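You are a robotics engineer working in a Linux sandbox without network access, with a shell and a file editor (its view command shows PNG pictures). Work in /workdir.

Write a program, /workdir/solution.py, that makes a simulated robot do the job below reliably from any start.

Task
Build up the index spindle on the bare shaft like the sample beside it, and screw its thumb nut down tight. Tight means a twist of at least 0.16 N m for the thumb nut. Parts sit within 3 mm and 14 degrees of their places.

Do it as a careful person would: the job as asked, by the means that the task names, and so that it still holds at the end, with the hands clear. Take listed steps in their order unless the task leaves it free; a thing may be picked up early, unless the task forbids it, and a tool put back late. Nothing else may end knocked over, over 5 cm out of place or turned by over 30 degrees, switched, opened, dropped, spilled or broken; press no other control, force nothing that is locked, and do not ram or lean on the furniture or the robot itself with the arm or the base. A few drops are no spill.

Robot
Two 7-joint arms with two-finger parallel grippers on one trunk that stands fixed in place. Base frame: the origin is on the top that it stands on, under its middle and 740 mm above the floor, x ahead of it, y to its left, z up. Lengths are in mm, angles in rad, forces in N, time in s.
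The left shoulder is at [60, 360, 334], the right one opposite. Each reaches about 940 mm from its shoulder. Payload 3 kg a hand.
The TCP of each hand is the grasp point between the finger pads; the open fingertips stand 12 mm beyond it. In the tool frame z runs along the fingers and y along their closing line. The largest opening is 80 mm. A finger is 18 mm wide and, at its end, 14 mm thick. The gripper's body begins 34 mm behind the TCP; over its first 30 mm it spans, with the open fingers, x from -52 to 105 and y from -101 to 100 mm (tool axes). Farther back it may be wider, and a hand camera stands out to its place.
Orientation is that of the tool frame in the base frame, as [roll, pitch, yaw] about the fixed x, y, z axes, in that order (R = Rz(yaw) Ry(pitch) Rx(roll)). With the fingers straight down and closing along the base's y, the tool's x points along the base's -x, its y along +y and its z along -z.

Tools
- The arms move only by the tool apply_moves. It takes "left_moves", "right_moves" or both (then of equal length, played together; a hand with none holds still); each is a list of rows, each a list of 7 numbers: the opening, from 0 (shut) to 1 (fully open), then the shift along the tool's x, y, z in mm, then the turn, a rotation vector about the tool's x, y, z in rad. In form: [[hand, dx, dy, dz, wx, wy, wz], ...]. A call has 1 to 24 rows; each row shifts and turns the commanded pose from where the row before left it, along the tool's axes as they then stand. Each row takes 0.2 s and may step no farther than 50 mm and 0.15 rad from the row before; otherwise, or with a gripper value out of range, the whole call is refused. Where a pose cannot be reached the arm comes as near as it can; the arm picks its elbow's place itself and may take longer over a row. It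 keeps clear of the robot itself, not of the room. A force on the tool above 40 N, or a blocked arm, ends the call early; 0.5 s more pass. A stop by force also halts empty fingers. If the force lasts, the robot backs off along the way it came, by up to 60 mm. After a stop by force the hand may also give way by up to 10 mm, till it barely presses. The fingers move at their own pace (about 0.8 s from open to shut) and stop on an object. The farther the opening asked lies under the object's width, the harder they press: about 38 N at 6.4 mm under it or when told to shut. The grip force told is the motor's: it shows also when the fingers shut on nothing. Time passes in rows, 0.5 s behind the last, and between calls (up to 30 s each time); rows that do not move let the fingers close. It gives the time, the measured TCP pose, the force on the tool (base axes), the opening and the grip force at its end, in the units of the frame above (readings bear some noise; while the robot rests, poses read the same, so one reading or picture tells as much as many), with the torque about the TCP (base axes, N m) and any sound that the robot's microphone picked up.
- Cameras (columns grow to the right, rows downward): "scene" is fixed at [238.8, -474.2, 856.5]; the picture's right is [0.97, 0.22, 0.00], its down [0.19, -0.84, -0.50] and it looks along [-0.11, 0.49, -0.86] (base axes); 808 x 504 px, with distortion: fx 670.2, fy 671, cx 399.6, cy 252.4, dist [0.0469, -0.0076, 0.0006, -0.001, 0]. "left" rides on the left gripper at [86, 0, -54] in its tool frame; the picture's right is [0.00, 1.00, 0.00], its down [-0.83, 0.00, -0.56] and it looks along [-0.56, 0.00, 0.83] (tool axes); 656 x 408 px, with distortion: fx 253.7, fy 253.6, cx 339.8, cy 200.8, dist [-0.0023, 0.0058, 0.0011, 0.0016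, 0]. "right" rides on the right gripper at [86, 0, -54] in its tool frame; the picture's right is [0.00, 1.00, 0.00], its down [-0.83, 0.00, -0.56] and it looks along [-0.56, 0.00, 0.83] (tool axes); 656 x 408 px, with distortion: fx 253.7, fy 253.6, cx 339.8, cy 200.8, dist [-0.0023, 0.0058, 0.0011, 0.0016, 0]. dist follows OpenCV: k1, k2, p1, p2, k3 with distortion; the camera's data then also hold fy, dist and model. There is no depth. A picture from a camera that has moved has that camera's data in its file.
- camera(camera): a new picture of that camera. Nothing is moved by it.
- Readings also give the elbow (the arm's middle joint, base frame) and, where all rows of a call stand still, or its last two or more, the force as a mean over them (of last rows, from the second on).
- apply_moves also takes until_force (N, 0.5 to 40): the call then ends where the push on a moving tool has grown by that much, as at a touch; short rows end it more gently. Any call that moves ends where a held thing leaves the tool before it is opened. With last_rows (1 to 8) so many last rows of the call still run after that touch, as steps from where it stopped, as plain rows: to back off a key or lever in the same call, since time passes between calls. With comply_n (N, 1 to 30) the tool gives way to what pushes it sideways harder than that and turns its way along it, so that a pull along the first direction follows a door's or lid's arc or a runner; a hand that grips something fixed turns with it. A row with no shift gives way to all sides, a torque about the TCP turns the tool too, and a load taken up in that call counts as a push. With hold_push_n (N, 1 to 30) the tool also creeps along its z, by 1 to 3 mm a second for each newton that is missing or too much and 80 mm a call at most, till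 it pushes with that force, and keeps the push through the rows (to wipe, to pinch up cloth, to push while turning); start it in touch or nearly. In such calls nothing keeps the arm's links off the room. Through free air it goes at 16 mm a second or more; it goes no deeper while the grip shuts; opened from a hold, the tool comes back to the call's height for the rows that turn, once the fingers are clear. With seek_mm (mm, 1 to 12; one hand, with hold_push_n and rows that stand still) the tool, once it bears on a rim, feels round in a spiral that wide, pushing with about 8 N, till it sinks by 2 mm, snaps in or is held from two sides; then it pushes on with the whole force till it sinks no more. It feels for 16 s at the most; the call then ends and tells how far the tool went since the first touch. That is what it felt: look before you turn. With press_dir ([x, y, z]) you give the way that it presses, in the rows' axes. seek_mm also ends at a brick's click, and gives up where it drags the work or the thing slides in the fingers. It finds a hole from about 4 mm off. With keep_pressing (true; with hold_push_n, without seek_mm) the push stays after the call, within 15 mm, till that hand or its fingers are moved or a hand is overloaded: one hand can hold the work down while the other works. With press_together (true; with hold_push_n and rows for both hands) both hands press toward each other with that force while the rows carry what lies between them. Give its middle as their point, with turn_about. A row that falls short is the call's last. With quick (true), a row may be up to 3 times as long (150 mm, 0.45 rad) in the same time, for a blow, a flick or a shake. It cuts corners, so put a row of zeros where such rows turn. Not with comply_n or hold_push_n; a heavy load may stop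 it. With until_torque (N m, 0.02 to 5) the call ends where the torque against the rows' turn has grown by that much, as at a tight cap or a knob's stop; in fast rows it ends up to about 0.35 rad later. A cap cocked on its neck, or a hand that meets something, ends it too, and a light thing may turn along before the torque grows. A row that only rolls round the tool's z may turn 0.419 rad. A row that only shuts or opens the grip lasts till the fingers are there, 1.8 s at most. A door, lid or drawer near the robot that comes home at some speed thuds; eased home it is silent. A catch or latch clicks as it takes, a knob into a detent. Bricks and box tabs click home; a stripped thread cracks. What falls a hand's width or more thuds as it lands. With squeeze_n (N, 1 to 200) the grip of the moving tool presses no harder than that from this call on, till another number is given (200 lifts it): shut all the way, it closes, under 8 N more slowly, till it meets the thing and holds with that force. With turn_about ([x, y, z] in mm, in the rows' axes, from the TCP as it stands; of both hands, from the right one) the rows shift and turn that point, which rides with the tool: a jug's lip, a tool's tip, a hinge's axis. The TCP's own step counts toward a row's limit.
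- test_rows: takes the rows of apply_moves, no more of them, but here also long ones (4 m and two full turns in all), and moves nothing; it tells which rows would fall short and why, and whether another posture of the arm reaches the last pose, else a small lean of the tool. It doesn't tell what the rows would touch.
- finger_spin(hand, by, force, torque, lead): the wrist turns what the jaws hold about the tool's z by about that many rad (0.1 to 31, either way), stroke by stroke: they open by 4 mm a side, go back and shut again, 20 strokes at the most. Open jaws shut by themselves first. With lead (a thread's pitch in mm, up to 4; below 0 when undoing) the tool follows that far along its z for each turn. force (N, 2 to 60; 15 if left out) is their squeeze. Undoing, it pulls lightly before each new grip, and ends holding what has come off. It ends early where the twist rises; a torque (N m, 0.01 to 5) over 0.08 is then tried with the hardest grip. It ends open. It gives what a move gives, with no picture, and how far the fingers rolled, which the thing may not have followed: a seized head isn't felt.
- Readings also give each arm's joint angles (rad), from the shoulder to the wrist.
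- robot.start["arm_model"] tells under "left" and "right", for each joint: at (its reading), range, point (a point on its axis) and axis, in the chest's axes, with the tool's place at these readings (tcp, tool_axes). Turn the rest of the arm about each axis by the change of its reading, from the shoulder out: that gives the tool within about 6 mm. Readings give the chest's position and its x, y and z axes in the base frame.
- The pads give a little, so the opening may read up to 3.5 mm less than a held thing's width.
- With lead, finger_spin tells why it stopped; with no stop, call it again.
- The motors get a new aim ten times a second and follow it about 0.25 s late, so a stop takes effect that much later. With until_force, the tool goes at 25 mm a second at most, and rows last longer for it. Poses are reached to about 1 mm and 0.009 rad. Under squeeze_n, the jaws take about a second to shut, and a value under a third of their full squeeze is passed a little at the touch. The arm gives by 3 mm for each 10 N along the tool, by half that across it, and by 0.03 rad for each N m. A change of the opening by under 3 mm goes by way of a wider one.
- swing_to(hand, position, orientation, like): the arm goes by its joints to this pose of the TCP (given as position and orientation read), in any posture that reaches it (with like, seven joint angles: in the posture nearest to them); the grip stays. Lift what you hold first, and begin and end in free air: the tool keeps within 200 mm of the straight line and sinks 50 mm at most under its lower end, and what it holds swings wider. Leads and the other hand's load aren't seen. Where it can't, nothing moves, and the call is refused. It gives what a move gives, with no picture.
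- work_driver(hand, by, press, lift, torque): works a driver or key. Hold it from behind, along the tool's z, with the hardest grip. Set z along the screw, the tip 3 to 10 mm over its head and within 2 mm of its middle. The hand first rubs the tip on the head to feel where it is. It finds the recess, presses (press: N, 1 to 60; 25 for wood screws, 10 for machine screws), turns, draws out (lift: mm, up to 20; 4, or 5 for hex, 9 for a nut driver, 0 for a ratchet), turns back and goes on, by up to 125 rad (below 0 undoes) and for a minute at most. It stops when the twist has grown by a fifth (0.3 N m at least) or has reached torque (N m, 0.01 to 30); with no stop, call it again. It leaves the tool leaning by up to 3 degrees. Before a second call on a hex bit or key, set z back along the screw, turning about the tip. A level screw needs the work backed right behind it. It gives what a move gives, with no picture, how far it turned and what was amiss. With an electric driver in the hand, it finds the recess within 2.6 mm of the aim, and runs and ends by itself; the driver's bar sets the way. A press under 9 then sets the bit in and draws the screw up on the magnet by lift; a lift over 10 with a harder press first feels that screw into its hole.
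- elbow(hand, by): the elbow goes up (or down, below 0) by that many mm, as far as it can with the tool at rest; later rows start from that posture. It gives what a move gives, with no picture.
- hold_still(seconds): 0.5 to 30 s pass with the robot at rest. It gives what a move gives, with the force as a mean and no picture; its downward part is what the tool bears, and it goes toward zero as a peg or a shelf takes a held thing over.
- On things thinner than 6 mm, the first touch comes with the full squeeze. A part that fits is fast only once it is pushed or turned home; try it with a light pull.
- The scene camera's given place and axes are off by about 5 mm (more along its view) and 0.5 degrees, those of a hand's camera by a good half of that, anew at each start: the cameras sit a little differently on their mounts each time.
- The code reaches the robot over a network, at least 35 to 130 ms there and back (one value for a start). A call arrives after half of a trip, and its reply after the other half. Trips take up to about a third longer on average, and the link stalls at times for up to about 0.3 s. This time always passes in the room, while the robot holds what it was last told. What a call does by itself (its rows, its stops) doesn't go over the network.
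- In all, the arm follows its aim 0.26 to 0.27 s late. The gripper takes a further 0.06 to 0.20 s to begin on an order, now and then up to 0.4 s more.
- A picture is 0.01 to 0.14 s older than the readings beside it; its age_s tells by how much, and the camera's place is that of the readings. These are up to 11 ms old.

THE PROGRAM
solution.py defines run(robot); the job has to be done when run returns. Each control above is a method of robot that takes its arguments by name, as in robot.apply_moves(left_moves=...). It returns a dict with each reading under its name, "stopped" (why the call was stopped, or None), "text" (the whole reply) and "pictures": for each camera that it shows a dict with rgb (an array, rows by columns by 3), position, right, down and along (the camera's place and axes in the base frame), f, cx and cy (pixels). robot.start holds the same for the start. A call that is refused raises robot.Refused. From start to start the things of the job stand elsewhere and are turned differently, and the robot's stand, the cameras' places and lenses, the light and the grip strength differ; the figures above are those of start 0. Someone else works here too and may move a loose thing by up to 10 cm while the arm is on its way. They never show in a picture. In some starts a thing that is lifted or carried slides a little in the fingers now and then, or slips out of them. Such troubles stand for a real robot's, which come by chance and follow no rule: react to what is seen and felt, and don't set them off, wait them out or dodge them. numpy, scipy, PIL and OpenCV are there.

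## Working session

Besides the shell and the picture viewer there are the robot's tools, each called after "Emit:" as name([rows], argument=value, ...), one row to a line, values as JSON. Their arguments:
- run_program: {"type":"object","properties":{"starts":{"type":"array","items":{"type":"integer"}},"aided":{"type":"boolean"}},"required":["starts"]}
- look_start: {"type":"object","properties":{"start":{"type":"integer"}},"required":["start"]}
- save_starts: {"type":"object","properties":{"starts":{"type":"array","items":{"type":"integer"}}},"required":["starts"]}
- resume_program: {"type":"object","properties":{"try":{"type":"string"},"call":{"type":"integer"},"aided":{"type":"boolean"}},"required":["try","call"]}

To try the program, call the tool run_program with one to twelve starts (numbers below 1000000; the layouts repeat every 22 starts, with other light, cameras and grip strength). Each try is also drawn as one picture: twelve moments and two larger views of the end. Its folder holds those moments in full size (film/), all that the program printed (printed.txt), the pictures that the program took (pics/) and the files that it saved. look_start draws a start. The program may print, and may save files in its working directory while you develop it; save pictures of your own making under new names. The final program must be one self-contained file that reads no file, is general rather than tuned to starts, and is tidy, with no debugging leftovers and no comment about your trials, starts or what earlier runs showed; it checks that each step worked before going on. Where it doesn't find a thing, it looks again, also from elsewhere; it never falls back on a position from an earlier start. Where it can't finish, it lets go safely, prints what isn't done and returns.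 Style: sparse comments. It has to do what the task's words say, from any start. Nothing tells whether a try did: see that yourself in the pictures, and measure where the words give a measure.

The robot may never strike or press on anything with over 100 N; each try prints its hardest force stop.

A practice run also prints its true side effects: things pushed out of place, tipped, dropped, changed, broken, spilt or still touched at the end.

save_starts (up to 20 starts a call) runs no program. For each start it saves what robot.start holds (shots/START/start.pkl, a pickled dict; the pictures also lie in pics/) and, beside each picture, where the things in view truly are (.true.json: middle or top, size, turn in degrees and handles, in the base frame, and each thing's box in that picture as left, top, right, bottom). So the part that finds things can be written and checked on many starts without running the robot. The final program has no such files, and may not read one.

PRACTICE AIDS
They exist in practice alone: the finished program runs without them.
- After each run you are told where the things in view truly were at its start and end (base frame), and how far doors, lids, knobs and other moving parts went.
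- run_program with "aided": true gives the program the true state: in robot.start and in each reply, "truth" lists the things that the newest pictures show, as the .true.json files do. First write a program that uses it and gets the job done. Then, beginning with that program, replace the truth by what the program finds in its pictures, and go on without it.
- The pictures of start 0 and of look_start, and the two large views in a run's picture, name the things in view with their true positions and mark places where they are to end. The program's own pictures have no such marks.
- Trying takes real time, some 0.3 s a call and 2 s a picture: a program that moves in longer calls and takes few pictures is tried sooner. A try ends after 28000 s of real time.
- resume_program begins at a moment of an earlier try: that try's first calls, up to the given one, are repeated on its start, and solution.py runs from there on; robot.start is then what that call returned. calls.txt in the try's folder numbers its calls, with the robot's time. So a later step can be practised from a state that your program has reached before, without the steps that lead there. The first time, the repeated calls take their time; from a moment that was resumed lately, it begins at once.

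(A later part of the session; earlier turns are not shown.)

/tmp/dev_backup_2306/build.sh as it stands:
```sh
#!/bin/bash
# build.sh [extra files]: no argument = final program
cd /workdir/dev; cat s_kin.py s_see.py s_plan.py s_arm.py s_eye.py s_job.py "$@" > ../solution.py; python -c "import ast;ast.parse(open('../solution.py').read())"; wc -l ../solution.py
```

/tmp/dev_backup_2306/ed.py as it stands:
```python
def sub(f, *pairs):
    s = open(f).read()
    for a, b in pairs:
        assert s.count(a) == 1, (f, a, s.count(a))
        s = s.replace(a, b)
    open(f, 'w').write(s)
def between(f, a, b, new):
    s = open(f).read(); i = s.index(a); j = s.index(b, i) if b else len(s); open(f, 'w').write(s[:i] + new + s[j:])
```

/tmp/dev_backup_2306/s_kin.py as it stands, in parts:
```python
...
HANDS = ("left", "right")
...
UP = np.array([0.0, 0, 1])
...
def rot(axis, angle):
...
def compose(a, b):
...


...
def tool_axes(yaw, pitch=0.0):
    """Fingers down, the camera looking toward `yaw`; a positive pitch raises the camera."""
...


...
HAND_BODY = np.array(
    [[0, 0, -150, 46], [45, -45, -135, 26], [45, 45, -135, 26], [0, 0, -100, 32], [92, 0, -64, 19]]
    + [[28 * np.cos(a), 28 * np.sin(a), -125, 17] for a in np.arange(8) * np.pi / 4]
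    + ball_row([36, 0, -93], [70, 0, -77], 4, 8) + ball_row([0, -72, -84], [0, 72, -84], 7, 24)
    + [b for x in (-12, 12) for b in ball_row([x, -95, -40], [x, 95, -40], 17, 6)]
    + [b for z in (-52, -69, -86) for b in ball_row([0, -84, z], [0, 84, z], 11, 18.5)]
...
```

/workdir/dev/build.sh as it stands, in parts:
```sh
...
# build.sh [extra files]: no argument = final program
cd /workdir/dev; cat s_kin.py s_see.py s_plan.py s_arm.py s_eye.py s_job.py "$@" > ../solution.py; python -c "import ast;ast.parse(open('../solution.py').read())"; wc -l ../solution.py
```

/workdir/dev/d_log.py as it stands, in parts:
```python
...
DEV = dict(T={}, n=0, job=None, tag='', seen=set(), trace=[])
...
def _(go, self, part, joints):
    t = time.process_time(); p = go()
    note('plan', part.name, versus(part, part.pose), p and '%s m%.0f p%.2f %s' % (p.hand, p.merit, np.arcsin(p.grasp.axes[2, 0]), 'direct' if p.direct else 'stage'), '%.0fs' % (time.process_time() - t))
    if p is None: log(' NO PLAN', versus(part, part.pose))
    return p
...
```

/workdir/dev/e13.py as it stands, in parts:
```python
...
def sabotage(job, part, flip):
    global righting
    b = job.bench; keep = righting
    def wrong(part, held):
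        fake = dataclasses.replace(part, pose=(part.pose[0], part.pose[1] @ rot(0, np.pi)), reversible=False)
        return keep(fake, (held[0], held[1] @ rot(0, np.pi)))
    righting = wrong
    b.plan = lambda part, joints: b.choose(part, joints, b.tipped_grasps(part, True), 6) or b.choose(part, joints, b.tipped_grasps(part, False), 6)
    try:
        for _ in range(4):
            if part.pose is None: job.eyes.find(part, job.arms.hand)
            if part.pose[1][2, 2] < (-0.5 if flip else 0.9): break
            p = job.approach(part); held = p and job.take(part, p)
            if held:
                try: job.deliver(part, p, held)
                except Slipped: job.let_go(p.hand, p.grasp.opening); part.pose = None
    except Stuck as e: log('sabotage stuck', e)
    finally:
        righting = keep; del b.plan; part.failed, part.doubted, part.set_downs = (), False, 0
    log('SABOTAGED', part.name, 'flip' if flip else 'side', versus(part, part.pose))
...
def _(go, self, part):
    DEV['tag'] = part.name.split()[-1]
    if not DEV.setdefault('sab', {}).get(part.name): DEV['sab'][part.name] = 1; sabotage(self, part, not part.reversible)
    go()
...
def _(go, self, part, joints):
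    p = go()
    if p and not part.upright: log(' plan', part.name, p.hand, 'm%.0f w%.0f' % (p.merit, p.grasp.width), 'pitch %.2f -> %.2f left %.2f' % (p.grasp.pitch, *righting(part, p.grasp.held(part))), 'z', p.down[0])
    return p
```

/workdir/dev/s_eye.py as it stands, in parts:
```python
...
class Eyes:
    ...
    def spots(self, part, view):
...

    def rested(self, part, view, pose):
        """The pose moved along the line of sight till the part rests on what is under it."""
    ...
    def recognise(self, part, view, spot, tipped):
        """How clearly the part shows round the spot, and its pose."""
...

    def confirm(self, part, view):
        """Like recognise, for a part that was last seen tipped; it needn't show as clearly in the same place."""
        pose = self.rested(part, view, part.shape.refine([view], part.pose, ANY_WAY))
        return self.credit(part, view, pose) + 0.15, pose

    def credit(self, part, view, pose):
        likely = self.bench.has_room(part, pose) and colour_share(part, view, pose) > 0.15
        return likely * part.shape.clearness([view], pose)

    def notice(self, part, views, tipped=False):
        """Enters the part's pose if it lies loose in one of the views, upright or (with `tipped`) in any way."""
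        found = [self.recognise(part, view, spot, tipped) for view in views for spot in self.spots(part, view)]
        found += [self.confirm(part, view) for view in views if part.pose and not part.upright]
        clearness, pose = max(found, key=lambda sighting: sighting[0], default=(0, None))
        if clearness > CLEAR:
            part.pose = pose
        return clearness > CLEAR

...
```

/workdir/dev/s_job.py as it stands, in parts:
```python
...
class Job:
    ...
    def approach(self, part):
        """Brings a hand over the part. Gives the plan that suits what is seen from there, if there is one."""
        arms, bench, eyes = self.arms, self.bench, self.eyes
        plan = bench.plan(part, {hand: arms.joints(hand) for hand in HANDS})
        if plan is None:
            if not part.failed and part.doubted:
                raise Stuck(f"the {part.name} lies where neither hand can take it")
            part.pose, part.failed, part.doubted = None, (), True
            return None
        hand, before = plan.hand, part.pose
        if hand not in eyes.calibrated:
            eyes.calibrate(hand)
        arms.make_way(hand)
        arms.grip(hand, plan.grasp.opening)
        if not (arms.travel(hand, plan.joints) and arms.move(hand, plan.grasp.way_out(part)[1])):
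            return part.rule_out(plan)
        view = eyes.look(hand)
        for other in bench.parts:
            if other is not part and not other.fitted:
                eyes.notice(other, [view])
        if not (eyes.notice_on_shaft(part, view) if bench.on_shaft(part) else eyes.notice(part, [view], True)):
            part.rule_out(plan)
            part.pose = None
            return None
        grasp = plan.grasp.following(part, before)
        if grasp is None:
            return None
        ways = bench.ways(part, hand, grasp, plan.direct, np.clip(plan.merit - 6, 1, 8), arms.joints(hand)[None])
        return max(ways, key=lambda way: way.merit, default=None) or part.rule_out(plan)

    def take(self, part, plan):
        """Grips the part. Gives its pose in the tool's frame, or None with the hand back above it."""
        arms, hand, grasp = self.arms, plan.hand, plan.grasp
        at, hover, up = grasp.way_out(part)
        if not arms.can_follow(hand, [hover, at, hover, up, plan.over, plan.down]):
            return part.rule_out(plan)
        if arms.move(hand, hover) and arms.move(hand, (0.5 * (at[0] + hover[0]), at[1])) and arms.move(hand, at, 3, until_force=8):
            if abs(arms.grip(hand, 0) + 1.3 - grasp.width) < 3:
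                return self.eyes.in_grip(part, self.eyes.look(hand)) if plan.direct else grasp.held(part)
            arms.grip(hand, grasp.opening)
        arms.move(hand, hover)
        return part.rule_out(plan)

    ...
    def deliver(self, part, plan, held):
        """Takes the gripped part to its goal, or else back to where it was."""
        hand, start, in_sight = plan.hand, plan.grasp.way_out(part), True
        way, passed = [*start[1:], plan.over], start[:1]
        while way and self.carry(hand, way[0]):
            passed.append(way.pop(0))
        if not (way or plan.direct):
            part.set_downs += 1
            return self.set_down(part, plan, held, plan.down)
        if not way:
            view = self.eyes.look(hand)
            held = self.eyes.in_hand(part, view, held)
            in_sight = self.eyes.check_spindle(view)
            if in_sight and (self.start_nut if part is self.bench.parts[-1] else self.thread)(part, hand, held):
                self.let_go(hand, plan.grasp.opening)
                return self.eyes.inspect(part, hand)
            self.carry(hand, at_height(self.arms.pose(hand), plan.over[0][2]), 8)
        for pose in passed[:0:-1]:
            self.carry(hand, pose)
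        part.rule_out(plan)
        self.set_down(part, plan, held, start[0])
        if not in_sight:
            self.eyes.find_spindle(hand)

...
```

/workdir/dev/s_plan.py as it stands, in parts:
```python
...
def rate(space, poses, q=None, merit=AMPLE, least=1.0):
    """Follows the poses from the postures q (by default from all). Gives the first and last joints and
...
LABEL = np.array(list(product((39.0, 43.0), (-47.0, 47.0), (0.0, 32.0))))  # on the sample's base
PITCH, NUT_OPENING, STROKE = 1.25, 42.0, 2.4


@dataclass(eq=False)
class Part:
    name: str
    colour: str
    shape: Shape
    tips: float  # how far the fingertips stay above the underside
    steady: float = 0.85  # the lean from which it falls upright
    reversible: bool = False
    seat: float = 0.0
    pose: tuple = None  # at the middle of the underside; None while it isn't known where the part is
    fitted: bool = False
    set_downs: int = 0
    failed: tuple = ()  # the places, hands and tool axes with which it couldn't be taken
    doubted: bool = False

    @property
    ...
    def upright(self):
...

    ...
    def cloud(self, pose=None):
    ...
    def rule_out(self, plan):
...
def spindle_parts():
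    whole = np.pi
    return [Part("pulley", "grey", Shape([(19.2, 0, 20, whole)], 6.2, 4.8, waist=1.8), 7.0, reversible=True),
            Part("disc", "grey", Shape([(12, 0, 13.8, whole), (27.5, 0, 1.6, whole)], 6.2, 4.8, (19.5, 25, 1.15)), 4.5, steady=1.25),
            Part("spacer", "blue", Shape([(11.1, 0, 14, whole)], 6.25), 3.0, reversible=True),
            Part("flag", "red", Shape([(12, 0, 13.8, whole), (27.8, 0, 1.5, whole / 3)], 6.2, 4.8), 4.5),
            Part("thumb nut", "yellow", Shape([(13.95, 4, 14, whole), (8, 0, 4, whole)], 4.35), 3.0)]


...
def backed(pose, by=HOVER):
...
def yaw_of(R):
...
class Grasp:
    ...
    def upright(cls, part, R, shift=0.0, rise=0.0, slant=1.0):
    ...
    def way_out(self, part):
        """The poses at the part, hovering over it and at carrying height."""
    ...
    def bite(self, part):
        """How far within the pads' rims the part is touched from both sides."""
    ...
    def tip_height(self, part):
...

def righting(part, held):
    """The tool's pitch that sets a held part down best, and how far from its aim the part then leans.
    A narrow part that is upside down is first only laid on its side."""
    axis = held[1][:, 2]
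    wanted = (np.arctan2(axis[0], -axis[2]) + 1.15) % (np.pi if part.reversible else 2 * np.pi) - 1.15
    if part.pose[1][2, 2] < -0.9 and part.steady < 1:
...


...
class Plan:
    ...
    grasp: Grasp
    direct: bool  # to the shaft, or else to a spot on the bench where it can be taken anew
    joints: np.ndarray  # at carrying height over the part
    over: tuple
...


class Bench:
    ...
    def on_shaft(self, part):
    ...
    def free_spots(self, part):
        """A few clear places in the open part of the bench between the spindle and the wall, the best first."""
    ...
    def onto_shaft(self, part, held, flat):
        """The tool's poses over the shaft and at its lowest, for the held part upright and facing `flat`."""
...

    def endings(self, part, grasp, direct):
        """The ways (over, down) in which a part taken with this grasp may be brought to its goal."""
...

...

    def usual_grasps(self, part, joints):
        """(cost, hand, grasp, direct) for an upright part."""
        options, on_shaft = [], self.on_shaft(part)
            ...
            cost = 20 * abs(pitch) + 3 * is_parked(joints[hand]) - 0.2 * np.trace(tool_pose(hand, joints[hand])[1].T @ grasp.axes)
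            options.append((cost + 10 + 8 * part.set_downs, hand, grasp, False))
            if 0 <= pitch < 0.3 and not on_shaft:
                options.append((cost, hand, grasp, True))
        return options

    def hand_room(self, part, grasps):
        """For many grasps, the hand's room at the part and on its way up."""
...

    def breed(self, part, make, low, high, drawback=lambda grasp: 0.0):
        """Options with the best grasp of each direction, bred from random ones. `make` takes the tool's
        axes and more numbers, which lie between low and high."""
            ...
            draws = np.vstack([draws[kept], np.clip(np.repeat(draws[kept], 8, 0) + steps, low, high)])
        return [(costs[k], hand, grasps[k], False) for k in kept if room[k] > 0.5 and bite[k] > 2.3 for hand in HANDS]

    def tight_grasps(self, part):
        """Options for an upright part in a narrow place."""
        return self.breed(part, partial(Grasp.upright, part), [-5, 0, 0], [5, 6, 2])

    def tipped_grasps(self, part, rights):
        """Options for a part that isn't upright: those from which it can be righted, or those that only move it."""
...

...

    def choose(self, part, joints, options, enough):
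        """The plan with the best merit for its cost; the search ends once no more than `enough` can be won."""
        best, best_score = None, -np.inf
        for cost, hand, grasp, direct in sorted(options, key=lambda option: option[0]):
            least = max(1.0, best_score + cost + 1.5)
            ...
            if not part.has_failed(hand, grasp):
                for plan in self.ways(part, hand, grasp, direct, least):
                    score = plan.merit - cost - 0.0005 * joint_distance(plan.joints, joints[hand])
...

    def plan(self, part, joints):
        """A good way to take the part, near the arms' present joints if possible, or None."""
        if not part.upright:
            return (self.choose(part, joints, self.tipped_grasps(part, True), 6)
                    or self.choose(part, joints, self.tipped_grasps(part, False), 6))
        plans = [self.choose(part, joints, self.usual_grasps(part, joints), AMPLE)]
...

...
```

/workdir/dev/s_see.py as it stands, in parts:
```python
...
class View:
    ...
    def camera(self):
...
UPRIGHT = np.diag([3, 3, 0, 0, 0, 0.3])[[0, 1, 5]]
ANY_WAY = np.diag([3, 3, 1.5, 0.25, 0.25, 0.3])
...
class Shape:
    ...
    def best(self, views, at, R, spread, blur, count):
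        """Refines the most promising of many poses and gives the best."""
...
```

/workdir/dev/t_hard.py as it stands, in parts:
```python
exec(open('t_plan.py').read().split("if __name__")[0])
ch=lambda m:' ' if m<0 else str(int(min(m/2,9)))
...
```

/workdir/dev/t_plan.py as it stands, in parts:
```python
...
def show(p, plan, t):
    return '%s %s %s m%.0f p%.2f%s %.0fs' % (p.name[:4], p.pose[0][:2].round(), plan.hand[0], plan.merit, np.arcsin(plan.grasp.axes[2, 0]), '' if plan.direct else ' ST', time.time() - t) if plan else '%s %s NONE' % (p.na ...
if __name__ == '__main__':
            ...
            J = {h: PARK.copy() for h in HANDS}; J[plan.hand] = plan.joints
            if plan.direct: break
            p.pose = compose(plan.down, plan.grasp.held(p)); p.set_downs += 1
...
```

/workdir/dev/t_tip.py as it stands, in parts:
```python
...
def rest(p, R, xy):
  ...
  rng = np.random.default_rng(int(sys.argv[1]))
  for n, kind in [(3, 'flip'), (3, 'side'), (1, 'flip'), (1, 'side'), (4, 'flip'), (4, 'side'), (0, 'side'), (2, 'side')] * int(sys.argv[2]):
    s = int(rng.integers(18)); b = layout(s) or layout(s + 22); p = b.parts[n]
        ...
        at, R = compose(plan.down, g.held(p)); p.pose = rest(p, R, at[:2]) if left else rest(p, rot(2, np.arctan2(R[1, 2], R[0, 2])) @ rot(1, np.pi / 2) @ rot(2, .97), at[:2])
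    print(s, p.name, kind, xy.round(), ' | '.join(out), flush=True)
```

View /tmp/a.png

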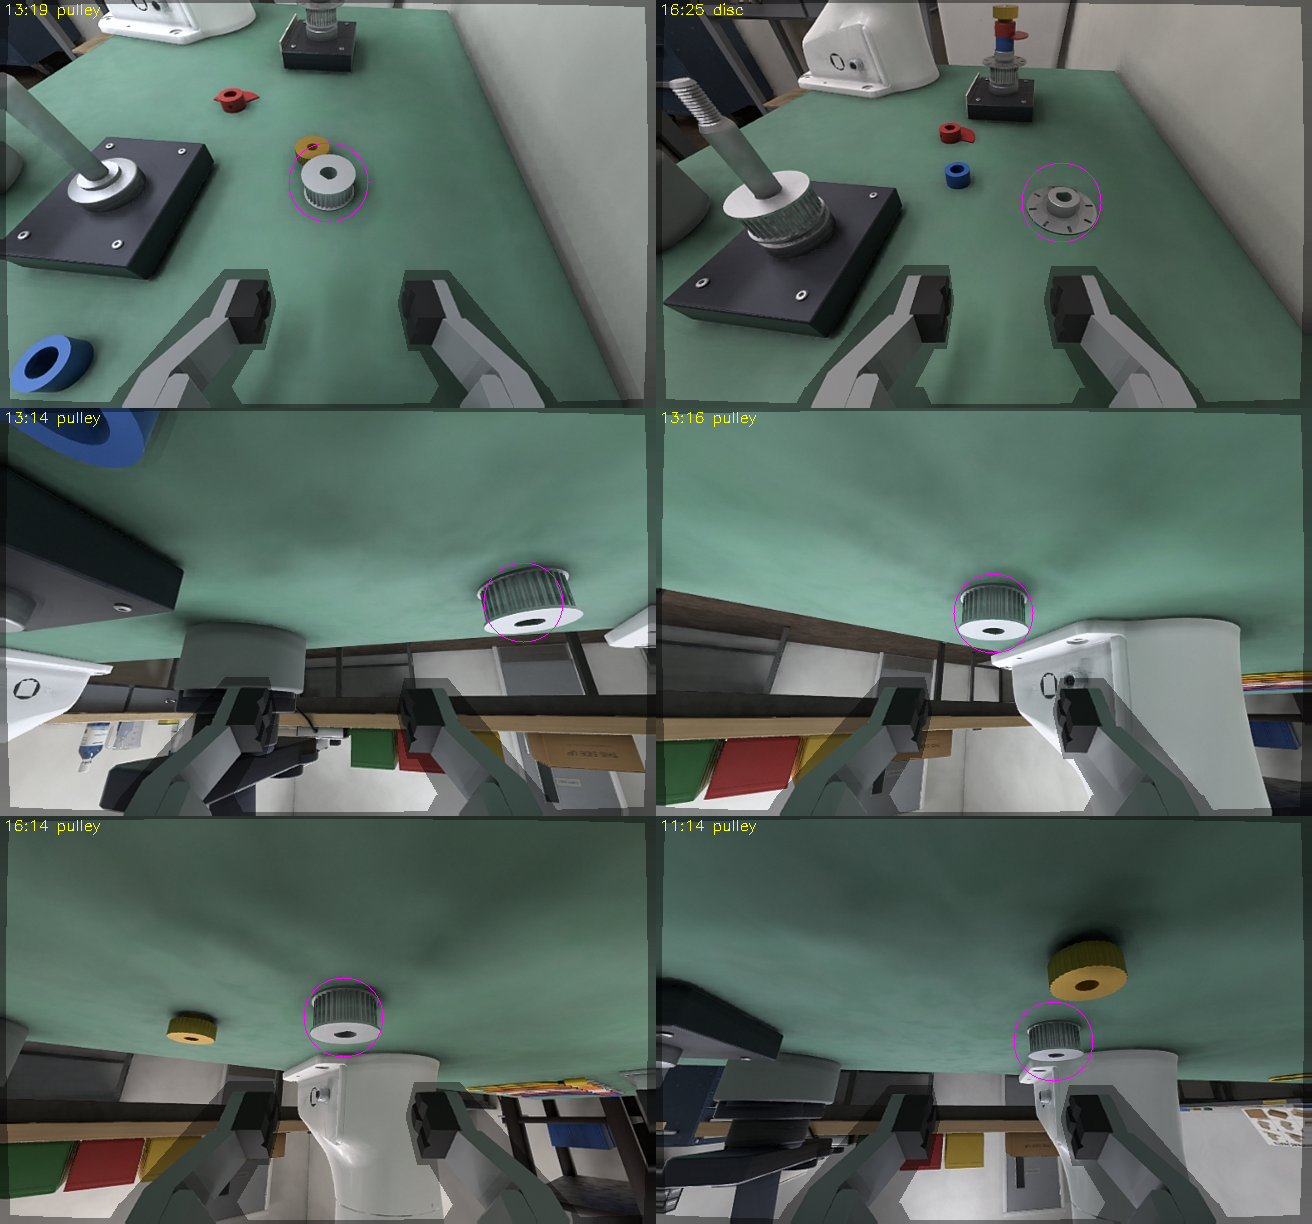

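```bash
cd /workdir/dev; rm -rf /tmp/dev_backup_2; mkdir /tmp/dev_backup_2; cp s_*.py d_log.py e13.py /tmp/dev_backup_2; cat > /tmp/p1.py <<'E'
import sys; sys.path.insert(0,'/workdir/dev')
from ed import *
sub('s_plan.py',
("    steady: float = 0.85  # the lean from which it falls upright\n", ""),
("4.5, steady=1.25),", "4.5),"),
("""    direct: bool  # to the shaft, or else to a spot on the bench where it can be taken anew
""", """    goal: int
"""),
("PITCH, NUT_OPENING, STROKE = 1.25, 42.0, 2.4\n", "PITCH, NUT_OPENING, STROKE = 1.25, 42.0, 2.4\nASIDE, STAGE, SHAFT = range(3)  # where a part is taken: to a clear spot as it lies, to one upright, or onto the shaft\n"),
)
between('s_plan.py', "def righting(part, held):", "@dataclass\nclass Plan", '''def release_height(part, held, pitch):
    """The TCP's height at which a held part touches the bench, or else the least that the hand needs."""
    up = tool_axes(0, pitch)[2]
    return max(-(part.cloud(held) @ up).min(), 3 + (HAND_BODY[:, 3] - HAND_BODY[:, :3] @ up).max())


def righting(part, held):
    """The tool's pitch at which a held part is best let go, and the margin (rad) with which it then falls upright.
    A part that is upside down is first only laid on its side, unless a wide rim comes down first."""
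    axis = held[1][:, 2]
    wanted = (np.arctan2(axis[0], -axis[2]) + 1.15) % (np.pi if part.reversible else 2 * np.pi) - 1.15
    steady = 1.25 if (part.shape.cloud @ (tool_axes(0, wanted - 1.2)[2] @ held[1])).min() < -25 else 0.85
    pitch = np.clip(wanted, -0.55, np.clip(wanted - steady + 0.35, 0.8, 1.42))
    if abs(axis[1]) > 0.5:
        return pitch, -1.0
    if part.pose[1][2, 2] < -0.9 and steady < 1:
        pitch = wanted - 1.72
        return pitch, 0.05 * (part.shape.solids[0][0] + 6 - drop_height(part, held, pitch))
    return pitch, steady - abs(wanted - pitch)


def drop_height(part, held, pitch):
    """How high the middle of a held part is when it is let go."""
    return release_height(part, held, pitch) + tool_axes(0, pitch)[2] @ (held[0] + held[1][:, 2] * part.shape.height / 2)


''')
between('s_plan.py', "    def endings(self", "    def usual_grasps", '''    def endings(self, part, grasp, goal):
        """The ways (over, down) in which a part taken with this grasp may be brought to its goal."""
        held, yaw = grasp.held(part), yaw_of(grasp.axes)
        needed = [self.spindle[2] - part.flat] if part.shape.keyed and part.upright else []
        if goal == SHAFT:
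            return [self.onto_shaft(part, held, part.flat + turn) for turn in needed or (0.0, 1.4, -1.4)]
        if goal == STAGE:
            pitch = righting(part, held)[0]
            turns = needed + [0.0, 0.7, -0.7, 1.4, -1.4] + ([] if part.upright else [2.1, -2.1, 2.8, -2.8])
        else:
            pitch, turns = grasp.pitch, self.rng.permutation([0.7, -0.7, 1.4, -1.4, 2.1, -2.1, 2.8, -2.8])
        heights = grasp.way_out(part)[2][0][2], release_height(part, held, pitch)
        return [[(spot + z * UP, tool_axes(yaw + turn, pitch)) for z in heights] for spot, turn in product(self.free_spots(part), turns)]

    def ways(self, part, hand, grasp, goal, least, q=None):
        """The plans for taking the part with this grasp, from above or from the hovering postures q."""
        space = self.space(hand, grasp.opening, part, shaft=not self.on_shaft(part))
        at, hover, up = grasp.way_out(part)
        first, last, merit = rate(space, [up] * (q is None) + [hover, at, hover, up], q, least=least)
        if not np.isfinite(merit).any():
            return
        ending = self.space(hand, grasp.opening, part, shaft=goal != SHAFT)
        for over, down in self.endings(part, grasp, goal):
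            if 2 * ending.hand_room(*down) < least:
                continue
            _, joints, total = rate(space, [up, over], last, merit, least)
            total = rate(ending, [over, down, backed(down)], joints, total, least)[2]
            for k in np.flatnonzero(np.isfinite(total)):
                yield Plan(total[k], hand, grasp, goal, first[k], over, down)
            least = max(least, total.max() + 1.5)
            if least > merit.max():
                return

''')
sub('s_plan.py',
('"""(cost, hand, grasp, direct) for an upright part."""', '"""The options (cost, hand, grasp, goal) for an upright part."""'),
("hand, grasp, False))\n            if 0", "hand, grasp, STAGE))\n            if 0"),
("options.append((cost, hand, grasp, True))", "options.append((cost, hand, grasp, SHAFT))"),
("""    def breed(self, part, make, low, high, drawback=lambda grasp: 0.0):
        \"\"\"Options with the best grasp of each direction, bred from random ones. `make` takes the tool's""",
"""    def breed(self, part, make, low, high, drawback=lambda grasp: 0.0):
        \"\"\"The best grasp of each direction and its cost, bred from random ones. `make` takes the tool's"""),
("return [(costs[k], hand, grasps[k], False) for k in kept if room[k] > 0.5 and bite[k] > 2.3 for hand in HANDS]",
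 "return [(costs[k], grasps[k]) for k in kept if room[k] > 0.5 and bite[k] > 2.3]"),
("        return self.breed(part, partial(Grasp.upright, part), [-5, 0, 0], [5, 6, 2])\n",
 "        bred = self.breed(part, partial(Grasp.upright, part), [-5, 0, 0], [5, 6, 2])\n        return [(cost, hand, grasp, STAGE) for cost, grasp in bred for hand in HANDS]\n"),
("        for cost, hand, grasp, direct in sorted(", "        for cost, hand, grasp, goal in sorted("),
("self.ways(part, hand, grasp, direct, least):", "self.ways(part, hand, grasp, goal, least):"),
("""self.tipped_grasps(part, True), 6)
                    or self.choose(part, joints, self.tipped_grasps(part, False), 6))""", """self.tipped_grasps(part, STAGE), 6)
                    or self.choose(part, joints, self.tipped_grasps(part, ASIDE), 6))"""),
)
between('s_plan.py', "    def tipped_grasps(self", "    def choose(self", '''    def tipped_grasps(self, part, goal):
        """Options for a part that isn't upright."""
        def drawback(grasp):
            pitch, margin = righting(part, grasp.held(part))
            falling = 30 * max(0.3 - margin, 0) - 3 * margin + 0.3 * drop_height(part, grasp.held(part), pitch)
            return 40 * abs(grasp.axes[2, 1]) + 3 * abs(grasp.pitch) + (goal == STAGE) * falling

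        bred = self.breed(part, partial(Grasp.tipped, part), [-8, 0], [8, 14], drawback)
        return [(cost, hand, grasp, goal) for cost, grasp in bred for hand in HANDS
                if abs(grasp.axes[2, 1]) < 0.15 and (goal == ASIDE or righting(part, grasp.held(part))[1] > 0)]

''')
sub('s_job.py',
("""        ways = bench.ways(part, hand, grasp, plan.direct, np.clip(plan.merit - 6, 1, 8), arms.joints(hand)[None])
        return max(ways, key=lambda way: way.merit, default=None) or part.rule_out(plan)
""", """        for goal in range(plan.goal, -1, -1):
            ways = list(bench.ways(part, hand, grasp, goal, np.clip(plan.merit - 6, 1, 8), arms.joints(hand)[None]))
            if ways:
                return max(ways, key=lambda way: way.merit)
        return part.rule_out(plan)
"""),
("if plan.direct else grasp.held(part)", "if plan.goal == SHAFT else grasp.held(part)"),
("if not (way or plan.direct):", "if not way and plan.goal != SHAFT:"),
)
between('s_eye.py', "    def confirm(self", "    def credit(self", '''    def confirm(self, part, view):
        """Like recognise, for a part that may still lie as it was last seen; it needn't show as clearly then."""
        at, R = part.pose
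        pose = self.rested(part, view, part.shape.best([view], at[None], R[None], UPRIGHT if part.upright else ANY_WAY, 2, 1))
        return self.credit(part, view, pose) + 0.15 * (not part.upright and pose[1][:, 2] @ R[:, 2] > 0.98), pose

''')
sub('s_eye.py',
("""        found = [self.recognise(part, view, spot, tipped) for view in views for spot in self.spots(part, view)]
        found += [self.confirm(part, view) for view in views if part.pose and not part.upright]
""", """        found = [self.recognise(part, view, spot, tipped and np.linalg.norm(spot - view.camera()[0]) < 400)
                 for view in views for spot in self.spots(part, view)]
        found += [self.confirm(part, view) for view in views if part.pose and (tipped or not part.upright)]
"""))
sub('d_log.py', ("'direct' if p.direct else 'stage'", "('aside', 'stage', 'direct')[p.goal]"))
sub('t_plan.py', ("'' if plan.direct else ' ST'", "'' if plan.goal == SHAFT else ' ST'"), ("if plan.direct: break", "if plan.goal == SHAFT: break"))
E
python /tmp/p1.py && grep -n "direct\|steady\|rest_height" s_*.py e13.py t_tip.py t_h2.py | cut -c1-200
```

```text
s_plan.py:220:    steady = 1.25 if (part.shape.cloud @ (tool_axes(0, wanted - 1.2)[2] @ held[1])).min() < -25 else 0.85
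s_plan.py:221:    pitch = np.clip(wanted, -0.55, np.clip(wanted - steady + 0.35, 0.8, 1.42))
s_plan.py:224:    if part.pose[1][2, 2] < -0.9 and steady < 1:
s_plan.py:227:    return pitch, steady - abs(wanted - pitch)
s_plan.py:380:        """The best grasp of each direction and its cost, bred from random ones. `make` takes the tool's
s_plan.py:389:            order, directions = np.argsort(costs), np.round([(yaw_of(grasp.axes), grasp.pitch) for grasp in grasps] / np.array(0.15))
s_plan.py:390:            kept = order[np.sort(np.unique(directions[order], axis=0, return_index=True)[1])[:120]]
t_tip.py:23:        g = plan.grasp; pitch, left = righting(p, g.held(p)); touch, need = rest_height(p, g.held(p), plan.down[1])
t_tip.py:25:        if 0 < left < p.steady or p.upright: break
```

```bash
cd /workdir/dev; cat > /tmp/p2.py <<'E'
import sys; sys.path.insert(0,'/workdir/dev')
from ed import *
between('t_tip.py', "        g = plan.grasp;", "    print(s, p.name", '''        g = plan.grasp; pitch, margin = righting(p, g.held(p)); at, R = compose(plan.down, g.held(p)); lean = np.arccos(R[2, 2])
        out.append('%s g%d m%.0f w%.0f yaw %.1f p%.2f>%.2f lean %.2f mg %.2f bite %.1f room %.1f low %.0f %.0fs' % (plan.hand[0], plan.goal, plan.merit, g.width, yaw_of(g.axes), g.pitch, np.arcsin(plan.down[1][2, 0]), lean, margin, g.bite(p), g.tip_height(p), p.cloud((at, R))[:, 2].min(), time.time() - t))
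        if plan.goal == STAGE and lean < 1.3: break
        p.pose = rest(p, R, at[:2]) if plan.goal == ASIDE else rest(p, rot(2, np.arctan2(R[1, 2], R[0, 2])) @ rot(1, np.pi / 2) @ rot(2, .97), at[:2])
''')
sub('t_tip.py', ("[(3, 'flip'), (3, 'side'), (1, 'flip'), (1, 'side'), (4, 'flip'), (4, 'side'), (0, 'side'), (2, 'side')]", "[(3, 'flip'), (3, 'flip'), (3, 'side'), (1, 'flip'), (1, 'side'), (4, 'flip'), (4, 'side'), (0, 'side'), (2, 'side')]"))
sub('e13.py', ("b.tipped_grasps(part, True), 6) or b.choose(part, joints, b.tipped_grasps(part, False), 6)", "b.tipped_grasps(part, STAGE), 6) or b.choose(part, joints, b.tipped_grasps(part, ASIDE), 6)"),
 ("'m%.0f w%.0f' % (p.merit, p.grasp.width), 'pitch %.2f -> %.2f left %.2f'", "'g%d m%.0f w%.0f' % (p.goal, p.merit, p.grasp.width), 'pitch %.2f -> %.2f margin %.2f'"),
 ("    if not DEV.setdefault('sab', {}).get(part.name):", "    if not part.reversible and not DEV.setdefault('sab', {}).get(part.name):"))
E
python /tmp/p2.py; export OMP_NUM_THREADS=1; (timeout 560 python t_tip.py 1 2 > /tmp/tip1.txt 2>&1 &) ; timeout 560 python t_plan.py $(seq 0 21) > /tmp/plan.txt 2>&1; cat /tmp/plan.txt /tmp/tip1.txt | cut -c1-330
```

```text
0 pull [  57. -216.] l m10 p-0.45 ST 6s | pull [323. -42.] l m19 p0.00 0s | disc [ 145. -199.] l m19 p0.00 0s | spac [285. 166.] r m19 p0.00 3s | flag [ 99. 205.] r m9 p0.00 1s | thum [199. 137.] r m19 p0.00 0s
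1 pull [235.  69.] l m18 p0.00 3s | disc [347. -16.] l m19 p0.00 1s | spac [ 187. -174.] l m19 p0.00 0s | flag [152. 211.] r m19 p0.00 1s | thum [ 130. -229.] l m20 p-0.45 ST 6s | thum [281.  -2.] l m18 p0.00 3s
2 pull [ 221. -146.] l m17 p0.00 5s | disc [269.  90.] l m20 p0.25 6s | spac [144. 191.] r m20 p0.00 1s | flag [193. 181.] r m19 p0.00 0s | thum [290. -41.] r m19 p0.00 0s
3 pull [ 221. -138.] l m20 p0.00 ST 13s | pull [282. -40.] l m16 p0.25 13s | disc [ 178. -212.] l m20 p0.00 ST 4s | disc [282. -40.] r m19 p0.00 4s | spac [174. 244.] r m20 p-0.25 ST 2s | spac [280. -40.] r m19 p0.00 0s | flag [ 45. 153.] r m13 p0.25 ST 10s | flag [281. -41.] r m19 p0.00 2s | thum [313.  43.] r m20 p0.00 0s
4 pull [162. 201.] r m20 p0.00 1s | disc [ 157. -146.] l m17 p0.25 9s | spac [119. -11.] r m20 p0.25 1s | flag [261. 127.] r m20 p0.25 6s | thum [320. -44.] r m17 p0.00 5s
5 pull [310. -59.] l m19 p0.00 5s | disc [ 112. -129.] l m19 p0.00 1s | spac [162. 255.] l m11 p0.94 ST 9s | spac [322. -37.] l m20 p-0.05 ST 11s | spac [302.   1.] l m19 p0.00 0s | flag [  4. 186.] r m6 p0.12 ST 36s | flag [282.  80.] l m15 p0.00 12s | thum [  30. -165.] l m13 p0.25 2s
6 pull [128. -78.] l m18 p0.25 4s | disc [261.   2.] l m18 p0.25 7s | spac [ 15. 212.] r m11 p-0.54 ST 13s | spac [282.   3.] r m20 p0.00 0s | flag [ 70. 216.] r m15 p-0.45 ST 6s | flag [323.  42.] r m20 p0.00 0s | thum [  54. -192.] l m10 p0.00 ST 12s | thum [242. -40.] r m19 p0.00 8s
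7 pull [ 241. -227.] l m19 p0.00 3s | disc [298.  21.] l m18 p0.00 3s | spac [227. 143.] r m19 p0.00 3s | flag [ 54. 160.] r m14 p0.25 2s | thum [136. 115.] r m18 p0.00 1s
8 pull [  94. -120.] l m20 p0.25 2s | disc [  73. -214.] l m13 p-0.45 ST 5s | disc [ 322. -122.] l m20 p0.25 9s | spac [124. 149.] r m19 p0.00 1s | flag [271.  21.] r m18 p0.00 1s | thum [ 190. -197.] l m18 p0.00 4s
9 pull [128. 197.] r m19 p0.00 1s | disc [ 104. -209.] l m20 p-0.25 ST 3s | disc [260. -99.] l m16 p0.00 3s | spac [245. 150.] r m19 p0.00 3s | flag [258.  39.] r m18 p0.00 1s | thum [302. -20.] r m18 p0.00 3s
10 pull [179. -30.] r m18 p0.00 3s | disc [  41. -167.] l m18 p0.50 ST 17s | disc [ 322. -123.] r m20 p0.25 18s | spac [341.  83.] r m20 p0.00 2s | flag [ 74. 202.] r m9 p-0.07 ST 13s | flag [243. -39.] r m20 p0.25 6s | thum [297.  23.] r m20 p0.00 0s
11 pull [ 199. -199.] l m15 p0.00 2s | disc [312.  61.] l m19 p0.25 10s | spac [295. -28.] l m19 p0.00 0s | flag [153. 207.] r m19 p0.00 1s | thum [ 253. -221.] l m18 p0.00 6s
12 pull [ 257. -207.] l m18 p0.25 10s | disc [  85. -165.] l m8 p0.00 3s | spac [285.  70.] l m19 p0.00 1s | flag [107. 134.] r m14 p0.00 3s | thum [250.  17.] r m18 p0.00 1s
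13 pull [  58. -102.] l m11 p0.25 2s | disc [ 201. -258.] l m20 p-0.25 ST 3s | disc [301. -21.] r m18 p0.00 8s | spac [177. -93.] l m19 p0.00 1s | flag [182. 131.] l m18 p0.25 4s | thum [275.  60.] l m17 p0.00 4s
14 pull [ 36. 140.] r m18 p-0.45 ST 16s | pull [281.   3.] l m17 p0.00 6s | disc [ 283. -147.] l m18 p0.00 4s | spac [ 55. 204.] r m13 p-0.25 ST 8s | spac [283.   1.] r m19 p0.00 0s | flag [223. 182.] r m20 p0.00 0s | thum [ 193. -103.] l m18 p0.00 8s
15 pull [ 248. -106.] r m18 p0.25 21s | disc [ 202. -258.] l m20 p-0.25 ST 7s | disc [242. -61.] r m18 p0.00 6s | spac [ -2. 205.] l m14 p0.79 ST 37s | spac [324. -58.] r m16 p0.00 24s | flag [165. 203.] r m20 p0.00 1s | thum [283.  14.] r m20 p0.00 0s
8 flag flip [ 385. -178.] l g1 m12 w40 yaw -0.4 p-0.53>0.89 lean 1.72 mg 0.26 bite 6.9 room 4.0 low 0 9s | l g1 m12 w24 yaw -1.8 p-0.11>0.96 lean 0.50 mg 0.35 bite 7.2 room 4.9 low 0 8s
9 flag flip [221. 164.] r g1 m5 w40 yaw 1.7 p-0.57>1.42 lean 1.15 mg 0.10 bite 6.0 room 4.7 low 22 14s
1 flag side [324.  19.] l g1 m6 w24 yaw 1.8 p-0.09>0.99 lean 0.50 mg 0.35 bite 7.7 room 4.2 low 0 10s
2 disc flip [ 231. -183.] l g1 m5 w55 yaw -1.1 p-0.56>1.42 lean 1.16 mg 0.09 bite 5.0 room 4.0 low 19 19s
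5 disc side [171. 125.] r g1 m1 w55 yaw -0.1 p-0.07>1.42 lean 0.99 mg 0.26 bite 7.5 room 8.6 low 22 13s
2 thumb nut flip [388. 112.] l g1 m7 w28 yaw 0.5 p-0.51>0.91 lean 1.72 mg 0.26 bite 4.2 room 4.0 low 0 9s | l g1 m10 w28 yaw -1.6 p-0.15>0.92 lean 0.50 mg 0.35 bite 8.1 room 5.6 low -0 7s
17 thumb nut side [140. 235.] r g0 m13 w14 yaw 2.3 p-0.19>-0.19 lean 1.57 mg -1.00 bite 8.2 room 5.1 low -0 10s | l g1 m6 w28 yaw -0.3 p-0.13>0.94 lean 0.50 mg 0.35 bite 8.2 room 5.1 low 0 8s
7 pulley side [331.  57.] l g1 m16 w38 yaw 0.2 p-0.52>0.80 lean 2.89 mg 0.99 bite 8.3 room 6.3 low -0 10s | l g1 m14 w38 yaw -1.2 p-0.58>0.80 lean 2.96 mg 1.06 bite 8.4 room 8.5 low -0 11s | l g1 m14 w38 yaw 2.3 p-0.58>0.80 lean 2.95 mg 1.06 bite 8.4 room 8.5 low 0 12s | l g1 m19 w38 yaw 3.0 p-0.35>0.80 lean 2.72 mg 0.83 bite 8.
11 spacer side [254. -20.] l g1 m10 w22 yaw -2.3 p-0.13>0.94 lean 2.64 mg 0.35 bite 6.6 room 4.2 low -0 6s | l g1 m10 w22 yaw -1.6 p-0.14>0.93 lean 2.64 mg 0.35 bite 7.0 room 4.4 low 0 6s | l g1 m6 w22 yaw -1.6 p-0.07>1.00 lean 2.64 mg 0.35 bite 7.3 room 4.4 low 0 7s | l g1 m6 w22 yaw -1.6 p-0.08>0.99 lean 2.64 mg 0.35 bite 7.2 
13 flag flip [ 274. -120.] l g1 m8 w40 yaw 2.0 p-0.49>0.93 lean 1.72 mg 0.26 bite 6.7 room 4.1 low -0 11s | l g1 m13 w24 yaw -1.5 p-0.14>0.93 lean 0.50 mg 0.35 bite 7.8 room 4.3 low 0 8s
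15 flag flip [248. 127.] l g1 m8 w40 yaw 2.1 p-0.44>0.98 lean 1.72 mg 0.26 bite 4.6 room 4.3 low 0 11s | l g1 m7 w24 yaw -2.8 p-0.09>0.98 lean 0.50 mg 0.35 bite 7.7 room 4.0 low 0 9s
1 flag side [ 334. -154.] l g1 m6 w24 yaw -1.9 p-0.08>0.99 lean 0.50 mg 0.35 bite 8.1 room 4.3 low 0 8s
8 disc flip [355. 181.] l g1 m5 w55 yaw 1.1 p-0.56>1.42 lean 1.16 mg 0.09 bite 6.3 room 4.5 low 23 11s
1 disc side [ 175. -246.] l g1 m4 w55 yaw 1.6 p0.16>1.42 lean 1.23 mg 0.02 bite 4.7 room 5.9 low 23 8s
7 thumb nut flip [ 177. -142.] l g1 m6 w28 yaw 2.8 p-0.49>0.93 lean 1.72 mg 0.26 bite 4.2 room 4.0 low 0 11s | r g1 m7 w28 yaw 1.8 p0.91>-0.55 lean 0.11 mg 0.74 bite 7.6 room 4.0 low -0 6s
15 thumb nut side [ 389. -175.] l g1 m6 w28 yaw 2.5 p0.55>1.42 lean 0.70 mg 0.15 bite 5.0 room 4.7 low 41 5s
14 pulley side [ 273. -238.] l g1 m7 w38 yaw -0.5 p-0.58>0.80 lean 2.95 mg 1.06 bite 8.4 room 6.9 low 0 14s | l g1 m20 w38 yaw -2.6 p-0.19>0.80 lean 2.56 mg 0.67 bite 8.3 room 7.9 low 0 17s | l g1 m8 w38 yaw -1.2 p-0.48>0.80 lean 2.85 mg 0.96 bite 8.1 room 9.0 low 0 16s | l g1 m14 w38 yaw 2.3 p-0.31>0.80 lean 2.68 mg 0.79 bite 8
7 spacer side [346. 193.] l g1 m1 w22 yaw -1.6 p0.98>-0.55 lean 3.10 mg 0.81 bite 5.3 room 4.6 low -0 6s | l g1 m8 w22 yaw 1.5 p-0.09>0.98 lean 2.64 mg 0.35 bite 7.6 room 4.0 low 0 8s | l g1 m6 w22 yaw -1.9 p-0.08>0.99 lean 2.64 mg 0.35 bite 7.5 room 4.2 low 0 6s | l g1 m6 w22 yaw -1.9 p-0.07>1.00 lean 2.64 mg 0.35 bite 7.4 room
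```

```bash
cd /workdir/dev; export OMP_NUM_THREADS=1; (timeout 560 python t_plan.py 16 17 19 > /tmp/plan2.txt 2>&1 &) ; timeout 560 python t_plan.py 20 21 > /tmp/plan.txt 2>&1; sleep 20; cat /tmp/plan2.txt /tmp/plan.txt | cut -c1-330; ./build.sh d_log.py e13.py
```

```text
16 pull [ 180. -204.] l m19 p0.00 3s | disc [ 342. -143.] l m16 p0.00 2s | spac [231.  89.] r m19 p0.00 5s | flag [205. 164.] r m18 p0.00 1s | thum [  96. -143.] l m19 p0.25 7s
17 pull [  57. -124.] l m18 p0.25 ST 10s | pull [323.  40.] r m20 p0.00 5s | disc [251. -34.] r m20 p0.25 16s | spac [ 87. 197.] r m16 p0.00 2s | flag [180. 201.] r m20 p0.00 1s | thum [ 228. -213.] l m18 p0.25 22s
20 pull [ 120. -210.] l m20 p-0.25 ST 6s | pull [321.  21.] r m20 p0.00 5s | disc [179. -86.] r m20 p0.25 9s | spac [68. 67.] r m9 p-0.30 ST 17s | spac [219. -99.] r m20 p0.25 14s | flag [241.   3.] r m19 p0.00 0s | thum [158. 218.] r m20 p0.00 0s
21 pull [292.  65.] r m20 p0.00 5s | disc [191. -25.] r m15 p0.00 7s | spac [ 56. 228.] r m6 p-0.52 ST 22s | spac [283.   1.] r m20 p0.00 0s | flag [302. 201.] r m20 p0.00 0s | thum [ 114. -182.] l m15 p0.25 7s
1817 ../solution.py
```

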